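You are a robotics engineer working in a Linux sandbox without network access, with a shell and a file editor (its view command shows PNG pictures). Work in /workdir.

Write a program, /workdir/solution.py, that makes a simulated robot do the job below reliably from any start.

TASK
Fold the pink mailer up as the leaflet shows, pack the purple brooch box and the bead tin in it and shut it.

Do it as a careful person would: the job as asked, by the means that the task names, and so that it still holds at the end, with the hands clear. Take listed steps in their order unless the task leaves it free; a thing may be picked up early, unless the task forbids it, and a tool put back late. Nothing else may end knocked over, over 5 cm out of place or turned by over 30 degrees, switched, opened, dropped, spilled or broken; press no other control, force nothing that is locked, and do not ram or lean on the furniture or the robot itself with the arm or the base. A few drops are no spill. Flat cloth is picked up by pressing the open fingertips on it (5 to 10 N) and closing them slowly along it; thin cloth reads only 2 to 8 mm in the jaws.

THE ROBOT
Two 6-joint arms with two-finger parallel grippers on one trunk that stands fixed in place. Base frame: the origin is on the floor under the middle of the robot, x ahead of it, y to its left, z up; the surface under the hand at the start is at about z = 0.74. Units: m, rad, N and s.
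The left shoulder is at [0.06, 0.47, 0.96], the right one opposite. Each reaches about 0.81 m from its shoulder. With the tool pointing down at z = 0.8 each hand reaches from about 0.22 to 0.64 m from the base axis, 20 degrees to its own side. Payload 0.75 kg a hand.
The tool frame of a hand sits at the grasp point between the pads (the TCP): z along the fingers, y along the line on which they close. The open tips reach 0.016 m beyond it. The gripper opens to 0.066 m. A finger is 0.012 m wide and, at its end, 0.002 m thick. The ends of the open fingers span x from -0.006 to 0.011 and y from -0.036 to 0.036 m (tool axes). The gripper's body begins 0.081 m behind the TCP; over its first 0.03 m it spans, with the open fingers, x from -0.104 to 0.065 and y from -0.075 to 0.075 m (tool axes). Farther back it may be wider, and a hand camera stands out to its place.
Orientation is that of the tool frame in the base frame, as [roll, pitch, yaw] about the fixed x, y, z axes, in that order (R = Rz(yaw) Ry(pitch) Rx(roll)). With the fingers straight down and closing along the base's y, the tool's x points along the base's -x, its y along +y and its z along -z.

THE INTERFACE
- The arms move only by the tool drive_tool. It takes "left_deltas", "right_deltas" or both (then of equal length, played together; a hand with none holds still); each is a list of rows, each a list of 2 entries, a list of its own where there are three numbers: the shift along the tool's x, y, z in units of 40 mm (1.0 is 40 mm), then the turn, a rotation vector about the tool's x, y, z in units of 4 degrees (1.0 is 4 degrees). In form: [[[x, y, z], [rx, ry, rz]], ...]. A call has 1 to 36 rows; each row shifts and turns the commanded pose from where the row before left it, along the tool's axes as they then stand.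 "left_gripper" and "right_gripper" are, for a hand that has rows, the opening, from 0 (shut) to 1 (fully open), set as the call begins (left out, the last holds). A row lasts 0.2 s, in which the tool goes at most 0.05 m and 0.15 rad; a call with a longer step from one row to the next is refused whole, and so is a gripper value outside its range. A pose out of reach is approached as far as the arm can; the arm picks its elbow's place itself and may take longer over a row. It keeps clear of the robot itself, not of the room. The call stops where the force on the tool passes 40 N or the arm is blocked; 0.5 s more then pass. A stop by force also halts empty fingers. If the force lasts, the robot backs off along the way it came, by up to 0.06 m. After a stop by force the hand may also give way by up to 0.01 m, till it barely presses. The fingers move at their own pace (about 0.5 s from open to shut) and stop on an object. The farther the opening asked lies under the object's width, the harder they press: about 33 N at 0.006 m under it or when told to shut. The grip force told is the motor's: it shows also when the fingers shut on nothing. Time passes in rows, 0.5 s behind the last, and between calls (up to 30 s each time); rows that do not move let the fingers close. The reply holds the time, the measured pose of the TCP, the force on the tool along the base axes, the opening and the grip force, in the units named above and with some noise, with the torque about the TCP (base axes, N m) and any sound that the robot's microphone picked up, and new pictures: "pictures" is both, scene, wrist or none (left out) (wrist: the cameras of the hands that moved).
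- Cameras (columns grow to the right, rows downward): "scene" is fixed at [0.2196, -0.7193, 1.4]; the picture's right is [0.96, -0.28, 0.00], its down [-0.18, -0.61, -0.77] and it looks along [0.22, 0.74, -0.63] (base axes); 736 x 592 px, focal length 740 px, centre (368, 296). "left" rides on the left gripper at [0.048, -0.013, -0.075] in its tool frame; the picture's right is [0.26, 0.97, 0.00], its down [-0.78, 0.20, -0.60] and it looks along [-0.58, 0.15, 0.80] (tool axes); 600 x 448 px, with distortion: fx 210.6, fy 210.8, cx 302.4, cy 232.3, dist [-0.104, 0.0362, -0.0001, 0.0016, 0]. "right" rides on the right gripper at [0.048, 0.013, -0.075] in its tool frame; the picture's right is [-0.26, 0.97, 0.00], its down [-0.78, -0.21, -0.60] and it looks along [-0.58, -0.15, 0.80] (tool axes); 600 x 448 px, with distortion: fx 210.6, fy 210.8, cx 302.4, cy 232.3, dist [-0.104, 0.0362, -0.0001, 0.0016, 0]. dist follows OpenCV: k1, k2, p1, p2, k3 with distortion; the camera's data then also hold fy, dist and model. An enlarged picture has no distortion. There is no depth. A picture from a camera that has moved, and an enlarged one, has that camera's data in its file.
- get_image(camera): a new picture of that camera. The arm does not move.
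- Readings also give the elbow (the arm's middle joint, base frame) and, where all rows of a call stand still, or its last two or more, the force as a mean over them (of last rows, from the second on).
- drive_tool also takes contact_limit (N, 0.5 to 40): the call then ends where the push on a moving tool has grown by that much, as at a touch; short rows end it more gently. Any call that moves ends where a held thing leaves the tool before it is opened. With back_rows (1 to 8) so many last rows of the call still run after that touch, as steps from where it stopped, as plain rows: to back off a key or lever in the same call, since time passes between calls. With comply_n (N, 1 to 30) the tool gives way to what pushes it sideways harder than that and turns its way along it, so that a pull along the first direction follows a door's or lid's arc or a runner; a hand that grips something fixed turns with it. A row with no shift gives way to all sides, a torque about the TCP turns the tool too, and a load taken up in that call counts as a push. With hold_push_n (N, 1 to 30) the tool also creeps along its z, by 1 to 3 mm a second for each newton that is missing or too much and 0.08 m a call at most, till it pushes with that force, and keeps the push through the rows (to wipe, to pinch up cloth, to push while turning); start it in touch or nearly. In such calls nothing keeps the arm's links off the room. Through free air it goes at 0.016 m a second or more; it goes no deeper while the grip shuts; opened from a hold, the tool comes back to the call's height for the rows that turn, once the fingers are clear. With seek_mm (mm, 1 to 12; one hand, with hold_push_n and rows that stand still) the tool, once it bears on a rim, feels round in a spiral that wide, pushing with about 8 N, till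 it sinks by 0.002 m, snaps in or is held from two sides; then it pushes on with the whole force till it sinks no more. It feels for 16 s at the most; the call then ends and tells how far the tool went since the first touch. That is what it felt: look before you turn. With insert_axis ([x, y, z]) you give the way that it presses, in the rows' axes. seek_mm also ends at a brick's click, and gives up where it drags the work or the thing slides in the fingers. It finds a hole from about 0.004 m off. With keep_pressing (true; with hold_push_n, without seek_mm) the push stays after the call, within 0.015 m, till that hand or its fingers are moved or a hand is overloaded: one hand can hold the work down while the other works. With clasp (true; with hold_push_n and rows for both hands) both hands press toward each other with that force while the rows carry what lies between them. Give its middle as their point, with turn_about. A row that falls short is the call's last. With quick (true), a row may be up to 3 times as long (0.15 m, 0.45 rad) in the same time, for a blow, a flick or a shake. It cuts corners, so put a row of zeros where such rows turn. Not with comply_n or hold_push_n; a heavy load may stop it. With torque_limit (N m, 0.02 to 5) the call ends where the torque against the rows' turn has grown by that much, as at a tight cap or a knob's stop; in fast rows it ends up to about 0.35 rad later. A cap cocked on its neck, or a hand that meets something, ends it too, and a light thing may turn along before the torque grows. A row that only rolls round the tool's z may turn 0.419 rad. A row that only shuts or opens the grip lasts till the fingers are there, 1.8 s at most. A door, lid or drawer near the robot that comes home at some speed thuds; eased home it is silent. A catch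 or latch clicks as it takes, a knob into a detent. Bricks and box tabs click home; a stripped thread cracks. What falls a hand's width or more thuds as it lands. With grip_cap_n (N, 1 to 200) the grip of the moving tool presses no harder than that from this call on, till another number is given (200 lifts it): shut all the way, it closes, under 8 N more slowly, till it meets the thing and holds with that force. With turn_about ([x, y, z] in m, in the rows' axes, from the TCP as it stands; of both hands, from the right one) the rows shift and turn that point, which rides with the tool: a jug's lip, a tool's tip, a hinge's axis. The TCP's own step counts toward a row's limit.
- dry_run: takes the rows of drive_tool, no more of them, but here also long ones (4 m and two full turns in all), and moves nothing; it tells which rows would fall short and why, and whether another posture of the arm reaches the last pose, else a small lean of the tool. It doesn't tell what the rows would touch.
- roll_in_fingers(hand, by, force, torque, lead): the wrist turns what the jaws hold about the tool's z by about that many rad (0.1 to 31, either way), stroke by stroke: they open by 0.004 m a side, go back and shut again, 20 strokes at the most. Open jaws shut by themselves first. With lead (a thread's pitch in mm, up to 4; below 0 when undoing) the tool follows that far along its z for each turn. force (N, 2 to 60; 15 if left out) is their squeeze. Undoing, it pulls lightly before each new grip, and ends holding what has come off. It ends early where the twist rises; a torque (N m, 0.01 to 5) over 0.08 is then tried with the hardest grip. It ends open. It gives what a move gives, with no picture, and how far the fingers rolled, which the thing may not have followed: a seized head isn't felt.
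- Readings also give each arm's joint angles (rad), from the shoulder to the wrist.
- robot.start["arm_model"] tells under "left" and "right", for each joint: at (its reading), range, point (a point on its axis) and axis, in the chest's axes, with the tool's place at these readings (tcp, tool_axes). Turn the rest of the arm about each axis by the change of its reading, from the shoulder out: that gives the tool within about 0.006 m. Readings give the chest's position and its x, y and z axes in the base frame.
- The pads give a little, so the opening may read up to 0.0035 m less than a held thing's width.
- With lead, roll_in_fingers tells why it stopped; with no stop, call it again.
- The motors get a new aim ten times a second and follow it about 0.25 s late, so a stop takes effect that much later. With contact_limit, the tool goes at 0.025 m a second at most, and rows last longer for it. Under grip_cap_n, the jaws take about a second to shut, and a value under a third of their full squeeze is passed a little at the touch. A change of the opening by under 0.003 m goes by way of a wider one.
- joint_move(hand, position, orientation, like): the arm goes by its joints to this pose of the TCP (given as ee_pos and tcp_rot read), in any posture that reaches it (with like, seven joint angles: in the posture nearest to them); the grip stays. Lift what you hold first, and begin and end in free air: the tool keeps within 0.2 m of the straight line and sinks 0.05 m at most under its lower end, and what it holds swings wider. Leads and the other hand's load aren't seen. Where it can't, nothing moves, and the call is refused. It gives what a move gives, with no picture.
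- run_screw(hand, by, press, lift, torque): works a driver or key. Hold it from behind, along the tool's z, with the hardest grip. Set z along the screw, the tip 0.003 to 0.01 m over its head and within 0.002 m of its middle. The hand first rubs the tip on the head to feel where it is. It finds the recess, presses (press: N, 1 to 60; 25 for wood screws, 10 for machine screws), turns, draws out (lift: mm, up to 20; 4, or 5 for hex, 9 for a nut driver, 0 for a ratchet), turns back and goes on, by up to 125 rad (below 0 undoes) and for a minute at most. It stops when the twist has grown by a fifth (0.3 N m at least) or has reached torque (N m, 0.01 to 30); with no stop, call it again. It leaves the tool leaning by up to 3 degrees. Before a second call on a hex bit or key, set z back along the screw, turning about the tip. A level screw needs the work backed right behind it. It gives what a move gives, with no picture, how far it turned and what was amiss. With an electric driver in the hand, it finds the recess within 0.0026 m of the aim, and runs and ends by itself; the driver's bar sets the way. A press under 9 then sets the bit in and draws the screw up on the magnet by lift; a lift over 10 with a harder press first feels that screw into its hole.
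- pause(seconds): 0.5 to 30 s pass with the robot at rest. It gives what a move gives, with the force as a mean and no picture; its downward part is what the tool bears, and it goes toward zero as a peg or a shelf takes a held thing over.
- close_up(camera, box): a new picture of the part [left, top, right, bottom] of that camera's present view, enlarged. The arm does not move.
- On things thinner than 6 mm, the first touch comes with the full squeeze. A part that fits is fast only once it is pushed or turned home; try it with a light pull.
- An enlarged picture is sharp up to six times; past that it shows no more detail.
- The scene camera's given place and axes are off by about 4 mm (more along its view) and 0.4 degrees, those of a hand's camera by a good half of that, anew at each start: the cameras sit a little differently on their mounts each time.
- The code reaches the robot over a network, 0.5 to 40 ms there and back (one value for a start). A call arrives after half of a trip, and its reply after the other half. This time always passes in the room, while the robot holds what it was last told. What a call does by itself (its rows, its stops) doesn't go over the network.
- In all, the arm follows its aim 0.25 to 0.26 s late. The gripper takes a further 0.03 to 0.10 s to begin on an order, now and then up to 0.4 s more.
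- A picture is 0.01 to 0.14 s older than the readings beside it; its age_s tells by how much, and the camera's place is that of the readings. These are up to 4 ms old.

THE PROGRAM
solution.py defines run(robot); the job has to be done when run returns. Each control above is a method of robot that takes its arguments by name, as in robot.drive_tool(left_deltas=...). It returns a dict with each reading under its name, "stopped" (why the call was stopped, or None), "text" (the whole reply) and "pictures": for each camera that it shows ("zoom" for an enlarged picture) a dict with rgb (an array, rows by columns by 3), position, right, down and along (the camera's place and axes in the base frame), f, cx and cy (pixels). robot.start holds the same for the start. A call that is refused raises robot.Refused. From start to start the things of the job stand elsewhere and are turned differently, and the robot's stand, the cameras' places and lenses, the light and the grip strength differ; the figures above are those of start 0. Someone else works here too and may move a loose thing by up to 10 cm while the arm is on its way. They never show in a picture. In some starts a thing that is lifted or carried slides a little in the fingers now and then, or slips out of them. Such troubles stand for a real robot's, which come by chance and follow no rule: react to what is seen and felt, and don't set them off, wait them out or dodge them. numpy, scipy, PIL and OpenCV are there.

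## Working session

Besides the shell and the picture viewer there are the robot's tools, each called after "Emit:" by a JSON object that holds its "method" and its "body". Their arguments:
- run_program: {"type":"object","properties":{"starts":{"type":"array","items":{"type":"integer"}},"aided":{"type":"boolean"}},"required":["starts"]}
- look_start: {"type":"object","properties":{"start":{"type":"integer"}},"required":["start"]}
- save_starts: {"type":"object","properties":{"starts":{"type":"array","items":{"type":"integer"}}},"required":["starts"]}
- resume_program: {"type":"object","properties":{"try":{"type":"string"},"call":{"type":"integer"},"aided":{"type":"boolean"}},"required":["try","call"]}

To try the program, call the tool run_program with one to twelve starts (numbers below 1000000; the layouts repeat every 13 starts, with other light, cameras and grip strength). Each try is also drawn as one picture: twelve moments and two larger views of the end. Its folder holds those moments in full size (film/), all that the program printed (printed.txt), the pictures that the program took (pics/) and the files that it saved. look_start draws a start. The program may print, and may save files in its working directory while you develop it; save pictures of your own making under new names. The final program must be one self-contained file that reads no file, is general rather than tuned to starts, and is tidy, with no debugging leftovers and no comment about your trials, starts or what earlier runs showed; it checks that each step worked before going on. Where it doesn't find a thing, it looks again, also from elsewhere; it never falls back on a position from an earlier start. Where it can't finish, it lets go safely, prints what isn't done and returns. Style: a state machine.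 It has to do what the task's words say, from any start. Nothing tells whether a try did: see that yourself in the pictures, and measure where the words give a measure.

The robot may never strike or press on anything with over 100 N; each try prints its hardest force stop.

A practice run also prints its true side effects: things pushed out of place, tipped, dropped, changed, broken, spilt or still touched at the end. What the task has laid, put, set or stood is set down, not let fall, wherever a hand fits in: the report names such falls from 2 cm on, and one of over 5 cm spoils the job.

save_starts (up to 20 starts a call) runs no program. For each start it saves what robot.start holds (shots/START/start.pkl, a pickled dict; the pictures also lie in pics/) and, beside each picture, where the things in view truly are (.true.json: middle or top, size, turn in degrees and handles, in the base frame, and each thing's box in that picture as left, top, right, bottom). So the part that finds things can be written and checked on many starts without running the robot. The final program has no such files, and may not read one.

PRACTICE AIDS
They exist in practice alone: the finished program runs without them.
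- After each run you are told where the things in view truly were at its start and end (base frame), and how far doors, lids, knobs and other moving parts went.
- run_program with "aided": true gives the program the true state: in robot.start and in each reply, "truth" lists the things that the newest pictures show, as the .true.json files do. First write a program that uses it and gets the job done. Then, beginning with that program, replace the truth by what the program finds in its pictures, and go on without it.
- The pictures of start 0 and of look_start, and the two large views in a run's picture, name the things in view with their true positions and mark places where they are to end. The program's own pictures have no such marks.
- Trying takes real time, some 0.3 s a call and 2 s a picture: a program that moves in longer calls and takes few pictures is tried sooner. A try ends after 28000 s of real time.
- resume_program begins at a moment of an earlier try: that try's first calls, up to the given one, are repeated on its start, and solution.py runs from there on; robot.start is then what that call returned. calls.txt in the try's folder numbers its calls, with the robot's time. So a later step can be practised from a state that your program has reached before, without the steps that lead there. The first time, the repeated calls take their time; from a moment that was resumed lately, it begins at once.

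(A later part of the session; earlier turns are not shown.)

Emit:
{"method": "run_program", "body": {"starts": [0,1,4,6,8,10], "aided": true}}

```text
start 0: the program ran to its end; ended at 531 s after 383 calls; force stops 0; side effects: none; picture: runs/077_start0/film.png
truly, at the start (base frame, m): pink mailer middle [0.333, 0.057, 0.741], turned -123.0 degrees; purple brooch box middle [0.285, 0.367, 0.749], turned 43.0 degrees; pink mailer inside top [0.337, 0.055, 0.743], turned -123.0 degrees; bead tin middle [0.316, -0.266, 0.748], turned -38.0 degrees; pink mailer right back ear middle [0.343, -0.095, 0.741], turned to 0.0 degrees (shut 90.0, open 0.0); pink mailer left inner wall middle [0.44, 0.222, 0.741], turned to 0.0 degrees (shut 90.0, open 0.0); pink mailer left wall top middle [0.422, 0.194, 0.741], turned to 0.0 degrees (shut 90.0, open 0.0); pink mailer right outer wall middle [0.263, -0.051, 0.741], turned to 0.0 degrees (shut 90.0, open 0.0); pink mailer right wall top middle [0.245, -0.079, 0.741], turned to 0.0 degrees (shut 90.0, open 0.0); pink mailer left outer wall middle [0.404, 0.166, 0.741], turned to 0.0 degrees (shut 90.0, open 0.0); pink mailer right lid wing middle [0.428, -0.135, 0.741], turned to 0.0 degrees (shut 90.0, open 0.0); pink mailer back wall middle [0.411, 0.007, 0.741], turned to -0.0 degrees (shut 90.0, open 0.0); pink mailer right inner wall middle [0.227, -0.107, 0.741], turned to 0.0 degrees (shut 90.0, open 0.0); pink mailer left front ear middle [0.324, 0.209, 0.741], turned to -0.0 degrees (shut 90.0, open 0.0); pink mailer lid middle [0.487, -0.042, 0.741], turned to -0.0 degrees (shut 90.0, open 0.0); pink mailer right front ear middle [0.191, 0.004, 0.741], turned to -0.0 degrees (shut 90.0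, open 0.0)
truly, at the end (base frame, m): pink mailer middle [0.396, -0.035, 0.742], turned -93.0 degrees; purple brooch box middle [0.405, 0.394, 0.749], turned 0.0 degrees; pink mailer inside top [0.4, -0.035, 0.743], turned -93.0 degrees; bead tin middle [0.398, -0.399, 0.748], turned -1.0 degrees; pink mailer right front ear middle [0.299, -0.152, 0.742], turned to 0.0 degrees (shut 90.0, open 0.0); pink mailer left front ear middle [0.312, 0.092, 0.742], turned to 0.0 degrees (shut 90.0, open 0.0); pink mailer right outer wall middle [0.39, -0.163, 0.742], turned to 0.1 degrees (shut 90.0, open 0.0); pink mailer left wall top middle [0.404, 0.128, 0.742], turned to 0.6 degrees (shut 90.0, open 0.0); pink mailer right wall top middle [0.388, -0.197, 0.742], turned to 0.5 degrees (shut 90.0, open 0.0); pink mailer left outer wall middle [0.403, 0.094, 0.742], turned to -0.0 degrees (shut 90.0, open 0.0); pink mailer left inner wall middle [0.406, 0.161, 0.742], turned to 0.6 degrees (shut 90.0, open 0.0); pink mailer front wall middle [0.304, -0.03, 0.742], turned to 1.1 degrees (shut 90.0, open 0.0); pink mailer right inner wall middle [0.386, -0.23, 0.742], turned to 0.7 degrees (shut 90.0, open 0.0); pink mailer right back ear middle [0.48, -0.161, 0.742], turned to 0.2 degrees (shut 90.0, open 0.0); pink mailer left back ear middle [0.493, 0.083, 0.742], turned to 0.2 degrees (shut 90.0, open 0.0); pink mailer back wall middle [0.488, -0.039, 0.742], turned to 0.0 degrees (shut 90.0, open 0.0)
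truly, parts that move: pink mailer right back ear turns from 90 (shut) to 0 (open) degrees: 0 at the start, -0.1 to 0.2 on the way, 0.2 at the end; pink mailer left inner wall turns from 90 (shut) to 0 (open) degrees: 0 at the start, 0 to 1.1 on the way, 0.6 at the end; pink mailer left wall top turns from 90 (shut) to 0 (open) degrees: 0 at the start, -0.1 to 1.3 on the way, 0.6 at the end; pink mailer right outer wall turns from 90 (shut) to 0 (open) degrees: 0 at the start, 0 to 3.2 on the way, 0.1 at the end; pink mailer right wall top turns from 90 (shut) to 0 (open) degrees: 0 at the start, -0.2 to 2.8 on the way, 0.5 at the end; pink mailer left outer wall turns from 90 (shut) to 0 (open) degrees: 0 at the start, 0 to 2.3 on the way, -0 at the end; pink mailer right lid wing turns from 90 (shut) to 0 (open) degrees: 0 at the start, 0 to 0.2 on the way, 0.2 at the end; pink mailer back wall turns from 90 (shut) to 0 (open) degrees: -0 at the start, -0 to -0 on the way, 0 at the end

start 1: the program ran to its end; ended at 464 s after 333 calls; force stops 0; side effects: none; picture: runs/077_start1/film.png
truly, at the start (base frame, m): pink mailer middle [0.315, 0.084, 0.741], turned -72.0 degrees; purple brooch box middle [0.475, 0.369, 0.749], turned -166.0 degrees; pink mailer inside top [0.319, 0.085, 0.743], turned -72.0 degrees; bead tin middle [0.326, -0.308, 0.748], turned -28.0 degrees; pink mailer left back ear middle [0.365, 0.228, 0.741], turned to 0.0 degrees (shut 90.0, open 0.0); pink mailer left outer wall middle [0.276, 0.207, 0.741], turned to 0.0 degrees (shut 90.0, open 0.0); pink mailer left wall top middle [0.266, 0.239, 0.741], turned to 0.0 degrees (shut 90.0, open 0.0); pink mailer left lid wing middle [0.457, 0.243, 0.741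], turned to 0.0 degrees (shut 90.0, open 0.0); pink mailer back wall middle [0.403, 0.111, 0.741], turned to -0.0 degrees (shut 90.0, open 0.0); pink mailer left inner wall middle [0.256, 0.271, 0.741], turned to 0.0 degrees (shut 90.0, open 0.0); pink mailer right wall top middle [0.364, -0.072, 0.741], turned to 0.0 degrees (shut 90.0, open 0.0); pink mailer right inner wall middle [0.374, -0.103, 0.741], turned to 0.0 degrees (shut 90.0, open 0.0); pink mailer lid middle [0.489, 0.139, 0.741], turned to -0.0 degrees (shut 90.0, open 0.0); pink mailer right outer wall middle [0.354, -0.039, 0.741], turned to 0.0 degrees (shut 90.0, open 0.0); pink mailer right front ear middle [0.266, -0.06, 0.741], turned to -0.0 degrees (shut 90.0, open 0.0); pink mailer left front ear middle [0.192, 0.173, 0.741], turned to -0.0 degrees (shut 90.0, open 0.0)
truly, at the end (base frame, m): pink mailer middle [0.428, 0.025, 0.742], turned -92.0 degrees; purple brooch box middle [0.475, 0.369, 0.749], turned -166.0 degrees; pink mailer inside top [0.432, 0.025, 0.743], turned -92.0 degrees; bead tin middle [0.403, -0.394, 0.748], turned 0.0 degrees; pink mailer left front ear middle [0.342, 0.15, 0.742], turned to 0.2 degrees (shut 90.0, open 0.0); pink mailer right front ear middle [0.333, -0.094, 0.742], turned to 0.3 degrees (shut 90.0, open 0.0); pink mailer right wall top middle [0.422, -0.138, 0.742], turned to 0.6 degrees (shut 90.0, open 0.0); pink mailer right inner wall middle [0.42, -0.171, 0.742], turned to 0.7 degrees (shut 90.0, open 0.0); pink mailer right outer wall middle [0.423, -0.104, 0.742], turned to 0.1 degrees (shut 90.0, open 0.0); pink mailer front wall middle [0.336, 0.028, 0.742], turned to 1.0 degrees (shut 90.0, open 0.0); pink mailer left outer wall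 middle [0.433, 0.154, 0.742], turned to -0.0 degrees (shut 90.0, open 0.0); pink mailer left wall top middle [0.434, 0.187, 0.742], turned to 0.6 degrees (shut 90.0, open 0.0); pink mailer left inner wall middle [0.435, 0.221, 0.742], turned to 0.8 degrees (shut 90.0, open 0.0); pink mailer right back ear middle [0.514, -0.101, 0.742], turned to 0.1 degrees (shut 90.0, open 0.0); pink mailer left back ear middle [0.523, 0.143, 0.742], turned to 0.2 degrees (shut 90.0, open 0.0); pink mailer back wall middle [0.52, 0.021, 0.742], turned to -0.0 degrees (shut 90.0, open 0.0)
truly, parts that move: pink mailer left back ear turns from 90 (shut) to 0 (open) degrees: 0 at the start, 0 to 0.2 on the way, 0.2 at the end; pink mailer left outer wall turns from 90 (shut) to 0 (open) degrees: 0 at the start, 0 to 5.6 on the way, -0 at the end; pink mailer left wall top turns from 90 (shut) to 0 (open) degrees: 0 at the start, -0.2 to 3.2 on the way, 0.6 at the end; pink mailer left lid wing turns from 90 (shut) to 0 (open) degrees: 0 at the start, 0 to 0.2 on the way, 0.2 at the end; pink mailer back wall turns from 90 (shut) to 0 (open) degrees: -0 at the start, -0 to 0.1 on the way, -0 at the end; pink mailer left inner wall turns from 90 (shut) to 0 (open) degrees: 0 at the start, 0 to 2.8 on the way, 0.8 at the end; pink mailer right wall top turns from 90 (shut) to 0 (open) degrees: 0 at the start, 0 to 2 on the way, 0.6 at the end; pink mailer right inner wall turns from 90 (shut) to 0 (open) degrees: 0 at the start, 0 to 1.7 on the way, 0.7 at the end

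start 4: the program ran to its end; ended at 544 s after 391 calls; force stops 1, the hardest at 40 N; side effects: none; picture: runs/077_start4/film.png
truly, at the start (base frame, m): pink mailer middle [0.295, 0.099, 0.741], turned -100.0 degrees; purple brooch box middle [0.475, 0.299, 0.749], turned -45.0 degrees; pink mailer inside top [0.299, 0.098, 0.743], turned -100.0 degrees; bead tin middle [0.43, -0.227, 0.748], turned 126.0 degrees; pink mailer right back ear middle [0.364, -0.037, 0.741], turned to 0.0 degrees (shut 90.0, open 0.0); pink mailer right outer wall middle [0.274, -0.028, 0.741], turned to 0.0 degrees (shut 90.0, open 0.0); pink mailer right wall top middle [0.268, -0.062, 0.741], turned to 0.0 degrees (shut 90.0, open 0.0); pink mailer left back ear middle [0.405, 0.204, 0.741], turned to 0.0 degrees (shut 90.0, open 0.0); pink mailer right inner wall middle [0.262, -0.094, 0.741], turned to 0.0 degrees (shut 90.0, open 0.0); pink mailer right lid wing middle [0.458, -0.04, 0.741], turned to 0.0 degrees (shut 90.0, open 0.0); pink mailer left inner wall middle [0.328, 0.292, 0.741], turned to 0.0 degrees (shut 90.0, open 0.0); pink mailer left lid wing middle [0.495, 0.176, 0.741], turned to 0.0 degrees (shut 90.0, open 0.0); pink mailer left wall top middle [0.323, 0.259, 0.741], turned to 0.0 degrees (shut 90.0, open 0.0); pink mailer back wall middle [0.386, 0.083, 0.741], turned to -0.0 degrees (shut 90.0, open 0.0); pink mailer left outer wall middle [0.317, 0.226, 0.741], turned to 0.0 degrees (shut 90.0, open 0.0); pink mailer lid middle [0.475, 0.068, 0.741], turned to -0.0 degrees (shut 90.0, open 0.0)
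truly, at the end (base frame, m): pink mailer middle [0.407, -0.002, 0.742], turned -95.0 degrees; purple brooch box middle [0.403, 0.438, 0.749], turned 0.0 degrees; pink mailer inside top [0.411, -0.002, 0.743], turned -95.0 degrees; bead tin middle [0.399, -0.398, 0.748], turned 0.0 degrees; pink mailer right front ear middle [0.307, -0.117, 0.742], turned to 0.2 degrees (shut 90.0, open 0.0); pink mailer left front ear middle [0.327, 0.127, 0.742], turned to 0.3 degrees (shut 90.0, open 0.0); pink mailer right outer wall middle [0.397, -0.131, 0.742], turned to 0.1 degrees (shut 90.0, open 0.0); pink mailer right wall top middle [0.394, -0.164, 0.742], turned to 0.5 degrees (shut 90.0, open 0.0); pink mailer right inner wall middle [0.391, -0.197, 0.742], turned to 0.7 degrees (shut 90.0, open 0.0); pink mailer left outer wall middle [0.418, 0.127, 0.741], turned to -0.0 degrees (shut 90.0, open 0.0); pink mailer left wall top middle [0.421, 0.16, 0.742], turned to 0.8 degrees (shut 90.0, open 0.0); pink mailer left inner wall middle [0.423, 0.194, 0.742], turned to 0.9 degrees (shut 90.0, open 0.0); pink mailer front wall middle [0.316, 0.005, 0.742], turned to 0.4 degrees (shut 90.0, open 0.0); pink mailer right back ear middle [0.488, -0.131, 0.742], turned to 0.3 degrees (shut 90.0, open 0.0); pink mailer left back ear middle [0.508, 0.113, 0.742], turned to 0.3 degrees (shut 90.0, open 0.0); pink mailer back wall middle [0.499, -0.009, 0.742], turned to 0.0 degrees (shut 90.0, open 0.0)
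truly, parts that move: pink mailer right back ear turns from 90 (shut) to 0 (open) degrees: 0 at the start, 0 to 0.3 on the way, 0.3 at the end; pink mailer right outer wall turns from 90 (shut) to 0 (open) degrees: 0 at the start, 0 to 4.3 on the way, 0.1 at the end; pink mailer right wall top turns from 90 (shut) to 0 (open) degrees: 0 at the start, -0.2 to 2.3 on the way, 0.5 at the end; pink mailer left back ear turns from 90 (shut) to 0 (open) degrees: 0 at the start, 0 to 0.4 on the way, 0.3 at the end; pink mailer right inner wall turns from 90 (shut) to 0 (open) degrees: 0 at the start, 0 to 2 on the way, 0.7 at the end; pink mailer right lid wing turns from 90 (shut) to 0 (open) degrees: 0 at the start, 0 to 0.2 on the way, 0.2 at the end; pink mailer left inner wall turns from 90 (shut) to 0 (open) degrees: 0 at the start, 0 to 2.5 on the way, 0.9 at the end; pink mailer left lid wing turns from 90 (shut) to 0 (open) degrees: 0 at the start, 0 to 0.3 on the way, 0.3 at the end
Trying to bring the mailer into reach: stopped in row 4 (right hand): the force on the tool passed its limit at 40 N (the readings are from after the stop); the commanded pose is now the measured one.

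start 6: the program ran to its end; ended at 442 s after 324 calls; force stops 0; side effects: none; picture: runs/077_start6/film.png
truly, at the start (base frame, m): pink mailer middle [0.29, 0.059, 0.741], turned -68.0 degrees; purple brooch box middle [0.451, 0.473, 0.749], turned -35.0 degrees; pink mailer inside top [0.294, 0.06, 0.743], turned -68.0 degrees; bead tin middle [0.528, -0.284, 0.748], turned -44.0 degrees; pink mailer left back ear middle [0.329, 0.206, 0.741], turned to 0.0 degrees (shut 90.0, open 0.0); pink mailer left lid wing middle [0.42, 0.228, 0.741], turned to 0.0 degrees (shut 90.0, open 0.0); pink mailer right front ear middle [0.251, -0.088, 0.741], turned to -0.0 degrees (shut 90.0, open 0.0); pink mailer right outer wall middle [0.338, -0.061, 0.741], turned to 0.0 degrees (shut 90.0, open 0.0); pink mailer left outer wall middle [0.242, 0.179, 0.741], turned to 0.0 degrees (shut 90.0, open 0.0); pink mailer left wall top middle [0.23, 0.21, 0.741], turned to 0.0 degrees (shut 90.0, open 0.0); pink mailer right wall top middle [0.35, -0.093, 0.741], turned to 0.0 degrees (shut 90.0, open 0.0); pink mailer left inner wall middle [0.217, 0.241, 0.741], turned to 0.0 degrees (shut 90.0, open 0.0); pink mailer right inner wall middle [0.362, -0.124, 0.741], turned to 0.0 degrees (shut 90.0, open 0.0); pink mailer back wall middle [0.376, 0.093, 0.741], turned to -0.0 degrees (shut 90.0, open 0.0); pink mailer front wall middle [0.205, 0.025, 0.741], turned to 0.0 degrees (shut 90.0, open 0.0); pink mailer lid middle [0.459, 0.126, 0.741], turned to -0.0 degrees (shut 90.0, open 0.0)
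truly, at the end (base frame, m): pink mailer middle [0.401, -0.019, 0.742], turned -91.0 degrees; purple brooch box middle [0.451, 0.473, 0.749], turned -35.0 degrees; pink mailer inside top [0.405, -0.019, 0.743], turned -91.0 degrees; bead tin middle [0.396, -0.395, 0.748], turned 180.0 degrees; pink mailer right front ear middle [0.308, -0.14, 0.742], turned to 0.2 degrees (shut 90.0, open 0.0); pink mailer left front ear middle [0.312, 0.105, 0.742], turned to 0.2 degrees (shut 90.0, open 0.0); pink mailer right outer wall middle [0.399, -0.148, 0.742], turned to 0.1 degrees (shut 90.0, open 0.0); pink mailer right wall top middle [0.398, -0.182, 0.742], turned to 0.5 degrees (shut 90.0, open 0.0); pink mailer left wall top middle [0.404, 0.144, 0.742], turned to 0.7 degrees (shut 90.0, open 0.0); pink mailer left outer wall middle [0.403, 0.11, 0.742], turned to -0.0 degrees (shut 90.0, open 0.0); pink mailer right inner wall middle [0.397, -0.215, 0.742], turned to 0.7 degrees (shut 90.0, open 0.0); pink mailer left inner wall middle [0.405, 0.177, 0.742], turned to 0.8 degrees (shut 90.0, open 0.0); pink mailer front wall middle [0.309, -0.017, 0.742], turned to 1.0 degrees (shut 90.0, open 0.0); pink mailer right back ear middle [0.489, -0.143, 0.742], turned to 0.2 degrees (shut 90.0, open 0.0); pink mailer left back ear middle [0.494, 0.102, 0.742], turned to 0.2 degrees (shut 90.0, open 0.0); pink mailer back wall middle [0.493, -0.021, 0.742], turned to 0.0 degrees (shut 90.0, open 0.0)
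truly, parts that move: pink mailer left back ear turns from 90 (shut) to 0 (open) degrees: 0 at the start, -0.1 to 0.2 on the way, 0.2 at the end; pink mailer left lid wing turns from 90 (shut) to 0 (open) degrees: 0 at the start, 0 to 0.1 on the way, 0.1 at the end; pink mailer right front ear turns from 90 (shut) to 0 (open) degrees: -0 at the start, -0 to 0.2 on the way, 0.2 at the end; pink mailer right outer wall turns from 90 (shut) to 0 (open) degrees: 0 at the start, 0 to 5.5 on the way, 0.1 at the end; pink mailer left outer wall turns from 90 (shut) to 0 (open) degrees: 0 at the start, 0 to 4.8 on the way, -0 at the end; pink mailer left wall top turns from 90 (shut) to 0 (open) degrees: 0 at the start, 0 to 2.8 on the way, 0.7 at the end; pink mailer right wall top turns from 90 (shut) to 0 (open) degrees: 0 at the start, 0 to 3.1 on the way, 0.5 at the end; pink mailer left inner wall turns from 90 (shut) to 0 (open) degrees: 0 at the start, 0 to 2.6 on the way, 0.8 at the end

start 8: the program ran to its end; ended at 498 s after 357 calls; force stops 0; side effects: none; picture: runs/077_start8/film.png
truly, at the start (base frame, m): pink mailer middle [0.348, 0.129, 0.741], turned -94.0 degrees; purple brooch box middle [0.313, 0.414, 0.749], turned -3.0 degrees; pink mailer inside top [0.352, 0.128, 0.743], turned -94.0 degrees; bead tin middle [0.401, -0.297, 0.748], turned 77.0 degrees; pink mailer right wall top middle [0.337, -0.034, 0.741], turned to 0.0 degrees (shut 90.0, open 0.0); pink mailer right outer wall middle [0.339, 0.0, 0.741], turned to 0.0 degrees (shut 90.0, open 0.0); pink mailer right inner wall middle [0.335, -0.067, 0.741], turned to 0.0 degrees (shut 90.0, open 0.0); pink mailer left back ear middle [0.446, 0.245,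 0.741], turned to 0.0 degrees (shut 90.0, open 0.0); pink mailer right back ear middle [0.43, 0.001, 0.741], turned to 0.0 degrees (shut 90.0, open 0.0); pink mailer left inner wall middle [0.36, 0.324, 0.741], turned to 0.0 degrees (shut 90.0, open 0.0); pink mailer left wall top middle [0.358, 0.291, 0.741], turned to 0.0 degrees (shut 90.0, open 0.0); pink mailer right front ear middle [0.249, 0.012, 0.741], turned to -0.0 degrees (shut 90.0, open 0.0); pink mailer left lid wing middle [0.538, 0.226, 0.741], turned to 0.0 degrees (shut 90.0, open 0.0); pink mailer left outer wall middle [0.356, 0.257, 0.741], turned to 0.0 degrees (shut 90.0, open 0.0); pink mailer back wall middle [0.44, 0.123, 0.741], turned to -0.0 degrees (shut 90.0, open 0.0); pink mailer right lid wing middle [0.524, 0.007, 0.741], turned to 0.0 degrees (shut 90.0, open 0.0)
truly, at the end (base frame, m): pink mailer middle [0.41, 0.001, 0.742], turned -92.0 degrees; purple brooch box middle [0.41, 0.485, 0.749], turned -1.0 degrees; pink mailer inside top [0.414, 0.001, 0.743], turned -92.0 degrees; bead tin middle [0.401, -0.401, 0.748], turned 180.0 degrees; pink mailer right front ear middle [0.315, -0.118, 0.742], turned to 0.2 degrees (shut 90.0, open 0.0); pink mailer left front ear middle [0.324, 0.126, 0.742], turned to 0.2 degrees (shut 90.0, open 0.0); pink mailer right outer wall middle [0.405, -0.128, 0.742], turned to 0.1 degrees (shut 90.0, open 0.0); pink mailer right wall top middle [0.404, -0.162, 0.742], turned to 0.6 degrees (shut 90.0, open 0.0); pink mailer left outer wall middle [0.415, 0.13, 0.742], turned to -0.0 degrees (shut 90.0, open 0.0); pink mailer left wall top middle [0.416, 0.163, 0.742], turned to 0.8 degrees (shut 90.0, open 0.0); pink mailer right inner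 wall middle [0.403, -0.195, 0.742], turned to 0.7 degrees (shut 90.0, open 0.0); pink mailer left inner wall middle [0.417, 0.197, 0.742], turned to 0.9 degrees (shut 90.0, open 0.0); pink mailer front wall middle [0.318, 0.004, 0.742], turned to 1.0 degrees (shut 90.0, open 0.0); pink mailer right back ear middle [0.496, -0.125, 0.742], turned to 0.1 degrees (shut 90.0, open 0.0); pink mailer left back ear middle [0.505, 0.12, 0.742], turned to 0.2 degrees (shut 90.0, open 0.0); pink mailer back wall middle [0.502, -0.003, 0.742], turned to 0.0 degrees (shut 90.0, open 0.0)
truly, parts that move: pink mailer right wall top turns from 90 (shut) to 0 (open) degrees: 0 at the start, -0.1 to 2.8 on the way, 0.6 at the end; pink mailer right outer wall turns from 90 (shut) to 0 (open) degrees: 0 at the start, -0.1 to 5.8 on the way, 0.1 at the end; pink mailer right inner wall turns from 90 (shut) to 0 (open) degrees: 0 at the start, -0.1 to 2.4 on the way, 0.7 at the end; pink mailer left back ear turns from 90 (shut) to 0 (open) degrees: 0 at the start, 0 to 0.2 on the way, 0.2 at the end; pink mailer right back ear turns from 90 (shut) to 0 (open) degrees: 0 at the start, 0 to 0.1 on the way, 0.1 at the end; pink mailer left inner wall turns from 90 (shut) to 0 (open) degrees: 0 at the start, 0 to 2.8 on the way, 0.9 at the end; pink mailer left wall top turns from 90 (shut) to 0 (open) degrees: 0 at the start, -0.1 to 3.2 on the way, 0.8 at the end; pink mailer right front ear turns from 90 (shut) to 0 (open) degrees: -0 at the start, -0 to 0.2 on the way, 0.2 at the end

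start 10: the program ran to its end; ended at 483 s after 355 calls; force stops 0; side effects: none; picture: runs/077_start10/film.png
truly, at the start (base frame, m): pink mailer middle [0.345, 0.169, 0.741], turned -97.0 degrees; purple brooch box middle [0.458, 0.47, 0.749], turned 156.0 degrees; pink mailer inside top [0.349, 0.168, 0.743], turned -97.0 degrees; bead tin middle [0.489, -0.223, 0.748], turned 153.0 degrees; pink mailer right inner wall middle [0.322, -0.026, 0.741], turned to 0.0 degrees (shut 90.0, open 0.0); pink mailer right wall top middle [0.326, 0.007, 0.741], turned to 0.0 degrees (shut 90.0, open 0.0); pink mailer right outer wall middle [0.33, 0.04, 0.741], turned to 0.0 degrees (shut 90.0, open 0.0); pink mailer right front ear middle [0.241, 0.058, 0.741], turned to -0.0 degrees (shut 90.0, open 0.0); pink mailer left outer wall middle [0.36, 0.297, 0.741], turned to 0.0 degrees (shut 90.0, open 0.0); pink mailer left wall top middle [0.364, 0.33, 0.741], turned to 0.0 degrees (shut 90.0, open 0.0); pink mailer left inner wall middle [0.368, 0.363, 0.741], turned to 0.0 degrees (shut 90.0, open 0.0); pink mailer right back ear middle [0.421, 0.037, 0.741], turned to 0.0 degrees (shut 90.0, open 0.0); pink mailer left back ear middle [0.449, 0.28, 0.741], turned to 0.0 degrees (shut 90.0, open 0.0); pink mailer left front ear middle [0.269, 0.301, 0.741], turned to -0.0 degrees (shut 90.0, open 0.0); pink mailer front wall middle [0.254, 0.179, 0.741], turned to 0.0 degrees (shut 90.0, open 0.0); pink mailer back wall middle [0.437, 0.158, 0.741], turned to -0.0 degrees (shut 90.0, open 0.0)
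truly, at the end (base frame, m): pink mailer middle [0.39, -0.005, 0.742], turned -93.0 degrees; purple brooch box middle [0.458, 0.47, 0.749], turned 156.0 degrees; pink mailer inside top [0.394, -0.005, 0.743], turned -93.0 degrees; bead tin middle [0.401, -0.394, 0.748], turned -180.0 degrees; pink mailer right front ear middle [0.292, -0.121, 0.742], turned to 0.0 degrees (shut 90.0, open 0.0); pink mailer left front ear middle [0.307, 0.123, 0.742], turned to 0.2 degrees (shut 90.0, open 0.0); pink mailer right outer wall middle [0.382, -0.134, 0.742], turned to 0.1 degrees (shut 90.0, open 0.0); pink mailer right wall top middle [0.38, -0.167, 0.742], turned to 0.4 degrees (shut 90.0, open 0.0); pink mailer left outer wall middle [0.397, 0.124, 0.742], turned to -0.0 degrees (shut 90.0, open 0.0); pink mailer left wall top middle [0.4, 0.158, 0.742], turned to 0.8 degrees (shut 90.0, open 0.0); pink mailer right inner wall middle [0.378, -0.201, 0.742], turned to 0.5 degrees (shut 90.0, open 0.0); pink mailer left inner wall middle [0.402, 0.191, 0.742], turned to 0.9 degrees (shut 90.0, open 0.0); pink mailer front wall middle [0.298, 0.001, 0.742], turned to 0.7 degrees (shut 90.0, open 0.0); pink mailer right back ear middle [0.473, -0.132, 0.742], turned to 0.1 degrees (shut 90.0, open 0.0); pink mailer left back ear middle [0.488, 0.112, 0.742], turned to 0.0 degrees (shut 90.0, open 0.0); pink mailer back wall middle [0.482, -0.01, 0.742], turned to 0.0 degrees (shut 90.0, open 0.0)
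truly, parts that move: pink mailer right inner wall turns from 90 (shut) to 0 (open) degrees: 0 at the start, 0 to 2 on the way, 0.5 at the end; pink mailer right wall top turns from 90 (shut) to 0 (open) degrees: 0 at the start, 0 to 2.3 on the way, 0.4 at the end; pink mailer right outer wall turns from 90 (shut) to 0 (open) degrees: 0 at the start, 0 to 4.7 on the way, 0.1 at the end; pink mailer right front ear turns from 90 (shut) to 0 (open) degrees: -0 at the start, -0 to -0 on the way, 0 at the end; pink mailer left outer wall turns from 90 (shut) to 0 (open) degrees: 0 at the start, 0 to 3.5 on the way, -0 at the end; pink mailer left wall top turns from 90 (shut) to 0 (open) degrees: 0 at the start, -0.2 to 2.4 on the way, 0.8 at the end; pink mailer left inner wall turns from 90 (shut) to 0 (open) degrees: 0 at the start, 0 to 2.1 on the way, 0.9 at the end; pink mailer right back ear turns from 90 (shut) to 0 (open) degrees: 0 at the start, 0 to 0.1 on the way, 0.1 at the end
Trying to move the things clear of the blank: stopped in row 12 (right hand): the held thing left the tool; the commanded pose is now the measured one.
```

```bash
cd /workdir; cat > dev/tt.py <<'EOF'
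import glob,sys,collections
T=collections.defaultdict(dict)
ds=sorted(glob.glob(f'/workdir/runs/{sys.argv[1]}*'))
for d in ds:
    for l in open(d+'/out.txt'):
        w=l.split()
        if w and w[0]=='T': T[w[2],w[1]][d]='   STOP     ' if w[3]=='STOP' else f'{float(w[4]):4.1f}/{float(w[8]):5.1f}{"*" if float(w[8])<-6 else " "} '
print(' '*8,*[f'{d[-7:]:12}' for d in ds])
for k in sorted(T): print(f'{k[0]} {k[1]:6}',*[T[k].get(d,' '*12) for d in ds])
EOF
python dev/tt.py 077; tail -qn1 runs/077*/out.txt
```

```text
         _start0      _start1      start10      _start4      _start6      _start8     
F cur    -3.2/ -0.1    3.8/-18.0*  -2.1/ -0.3   -2.9/ -0.2   -4.2/ -0.1   -6.7/ -0.1  
F hi     -4.1/  0.2   -10.1/ -0.3    0.2/ -0.4   -2.7/ -0.4   -1.1/  0.3   -7.0/ -0.1  
F low    -3.7/  0.4    1.4/-16.9*   0.4/  0.1   -4.3/ -0.4   -1.5/ -0.5   -7.2/ -0.1  
F lowd   -2.0/  0.1   -3.0/  0.2   -1.6/ -0.0   -6.6/  0.4   -2.4/  0.3   -4.7/  0.0  
F old    -2.4/  0.3   -10.8/ -0.7   -2.4/  0.1   -8.0/ -0.2   -3.3/ -0.2   -4.4/ -0.1  
F skew   -1.2/  0.2   -4.6/ -8.8*   3.2/  0.1    0.7/ -0.9    1.0/ -0.1   -3.8/ -0.9  
F slow   -3.5/  0.1    5.7/-10.3*   0.6/  0.1   -2.0/ -1.2   -0.9/ -0.7   -6.6/  0.0  
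F t25       STOP      -0.1/ -7.8*     STOP         STOP      -4.2/ -0.1   -5.1/  0.1  
F t36       STOP      -14.5/ -4.8      STOP         STOP         STOP         STOP     
F t6     -0.8/  0.0    2.4/ -1.4    1.2/ -0.1   -3.4/ -0.2   -3.4/ -5.7   -4.8/  0.0  
F unl    -2.5/  0.1   -6.6/  0.1   -2.3/  0.1   -2.1/ -0.1   -4.9/ -0.1   -5.0/  0.3  
L cur    -12.5/ -9.4*  -0.3/ -4.1   -3.8/ -1.7   -8.6/ -0.4   -15.8/ -3.1   -1.1/  0.1  
L hi     -26.8/ -0.3   -4.8/ -0.4   -5.5/-10.9*  -5.2/ -1.4   -8.8/-10.6*  -5.6/ -3.4  
L low    -10.8/ -4.3   -1.1/ -0.0   -5.6/ -5.1   -2.0/  0.1   -11.6/ -0.2   -4.3/ -0.2  
L lowd   -17.4/  1.9   -2.0/  0.0   -2.2/  0.1   -4.3/  0.1   -3.5/ -0.2   -0.6/  0.1  
L old    -26.5/  2.7   -2.5/ -0.1   -3.4/ -0.5   -2.8/ -0.7   -6.0/ -0.4   -1.2/ -0.7  
L skew   -1.2/ -7.2*   1.2/ -0.2    2.4/ -7.3*  -4.0/ -3.5   -1.2/ -0.1   -2.4/  0.0  
L slow   -11.9/ -8.8*   2.7/ -7.3*  -5.8/ -0.7   -3.4/  0.1   -6.5/ -0.7   -4.0/  0.1  
L t25    -10.8/ -7.1*  -2.4/ -0.3   -8.8/ -7.5*  -2.2/ -0.2   -15.1/  0.4   -5.4/ -1.2  
L t36    -16.9/  0.6   -5.4/ -4.4   -16.7/  1.3   -1.4/-13.2*  -8.5/ -1.5   -10.1/ -1.2  
L t6     -5.1/-18.1*   0.0/ -4.0   -8.0/-12.4*  -2.2/ -0.2   -5.1/ -0.5   -1.0/  0.3  
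L unl    -24.4/  3.3   -1.9/ -0.1   -20.2/  2.1   -3.8/ -0.2   -4.5/ -0.8   -10.0/  0.4  
R cur    -1.3/ -0.9   -2.1/ -0.3   -10.5/ -0.4   -1.0/ -4.5   -1.7/ -0.9   -2.1/ -0.3  
R hi     -20.4/ -0.9   -4.6/-21.2*  -5.0/ -2.5   -7.4/ -3.3   -1.9/ -1.2   -4.0/ -2.2  
R low     4.0/ -0.9   -11.5/ -0.0   -9.8/ -0.7   -6.0/ -0.2   -2.5/ -2.9   -0.1/ -2.7  
R lowd    1.0/ -0.5   -16.0/  0.7   -3.9/ -0.0   -3.8/ -7.9*  -4.0/ -0.4   -9.1/  0.2  
R old    -0.5/ -0.5   -3.7/ -0.4   -8.0/ -0.7   -6.2/ -0.5   -3.3/ -0.4   -2.6/ -0.4  
R skew   -0.6/ -0.5   -12.6/ -8.0*  -9.2/ -0.4   -1.8/ -2.3   -0.2/ -2.4    0.2/ -6.2* 
R slow   -0.5/ -0.9   -9.6/-10.4*  -7.9/ -0.1   -1.7/ -2.5   -2.7/ -0.7   -1.4/ -5.7  
R t25    -0.9/ -1.4   -15.7/ -1.6   -8.2/ -0.9   -5.2/ -0.2   -0.8/ -0.1   -2.8/ -1.8  
R t36    -0.3/ -1.1   -15.4/  0.2   -9.5/ -1.4   -7.5/ -1.7   -6.5/ -2.8   -5.1/ -6.8* 
R t6      2.6/ -1.8   -2.7/ -0.4   -8.0/ -0.5   -2.2/ -4.5    1.9/ -7.1*  -1.7/ -6.4* 
R unl    -0.7/ -0.3   -23.3/  2.1   -8.5/ -0.3   -6.1/ -0.1   -1.5/  0.0   -8.1/  0.0  
halted
halted
halted
halted
halted
halted
```

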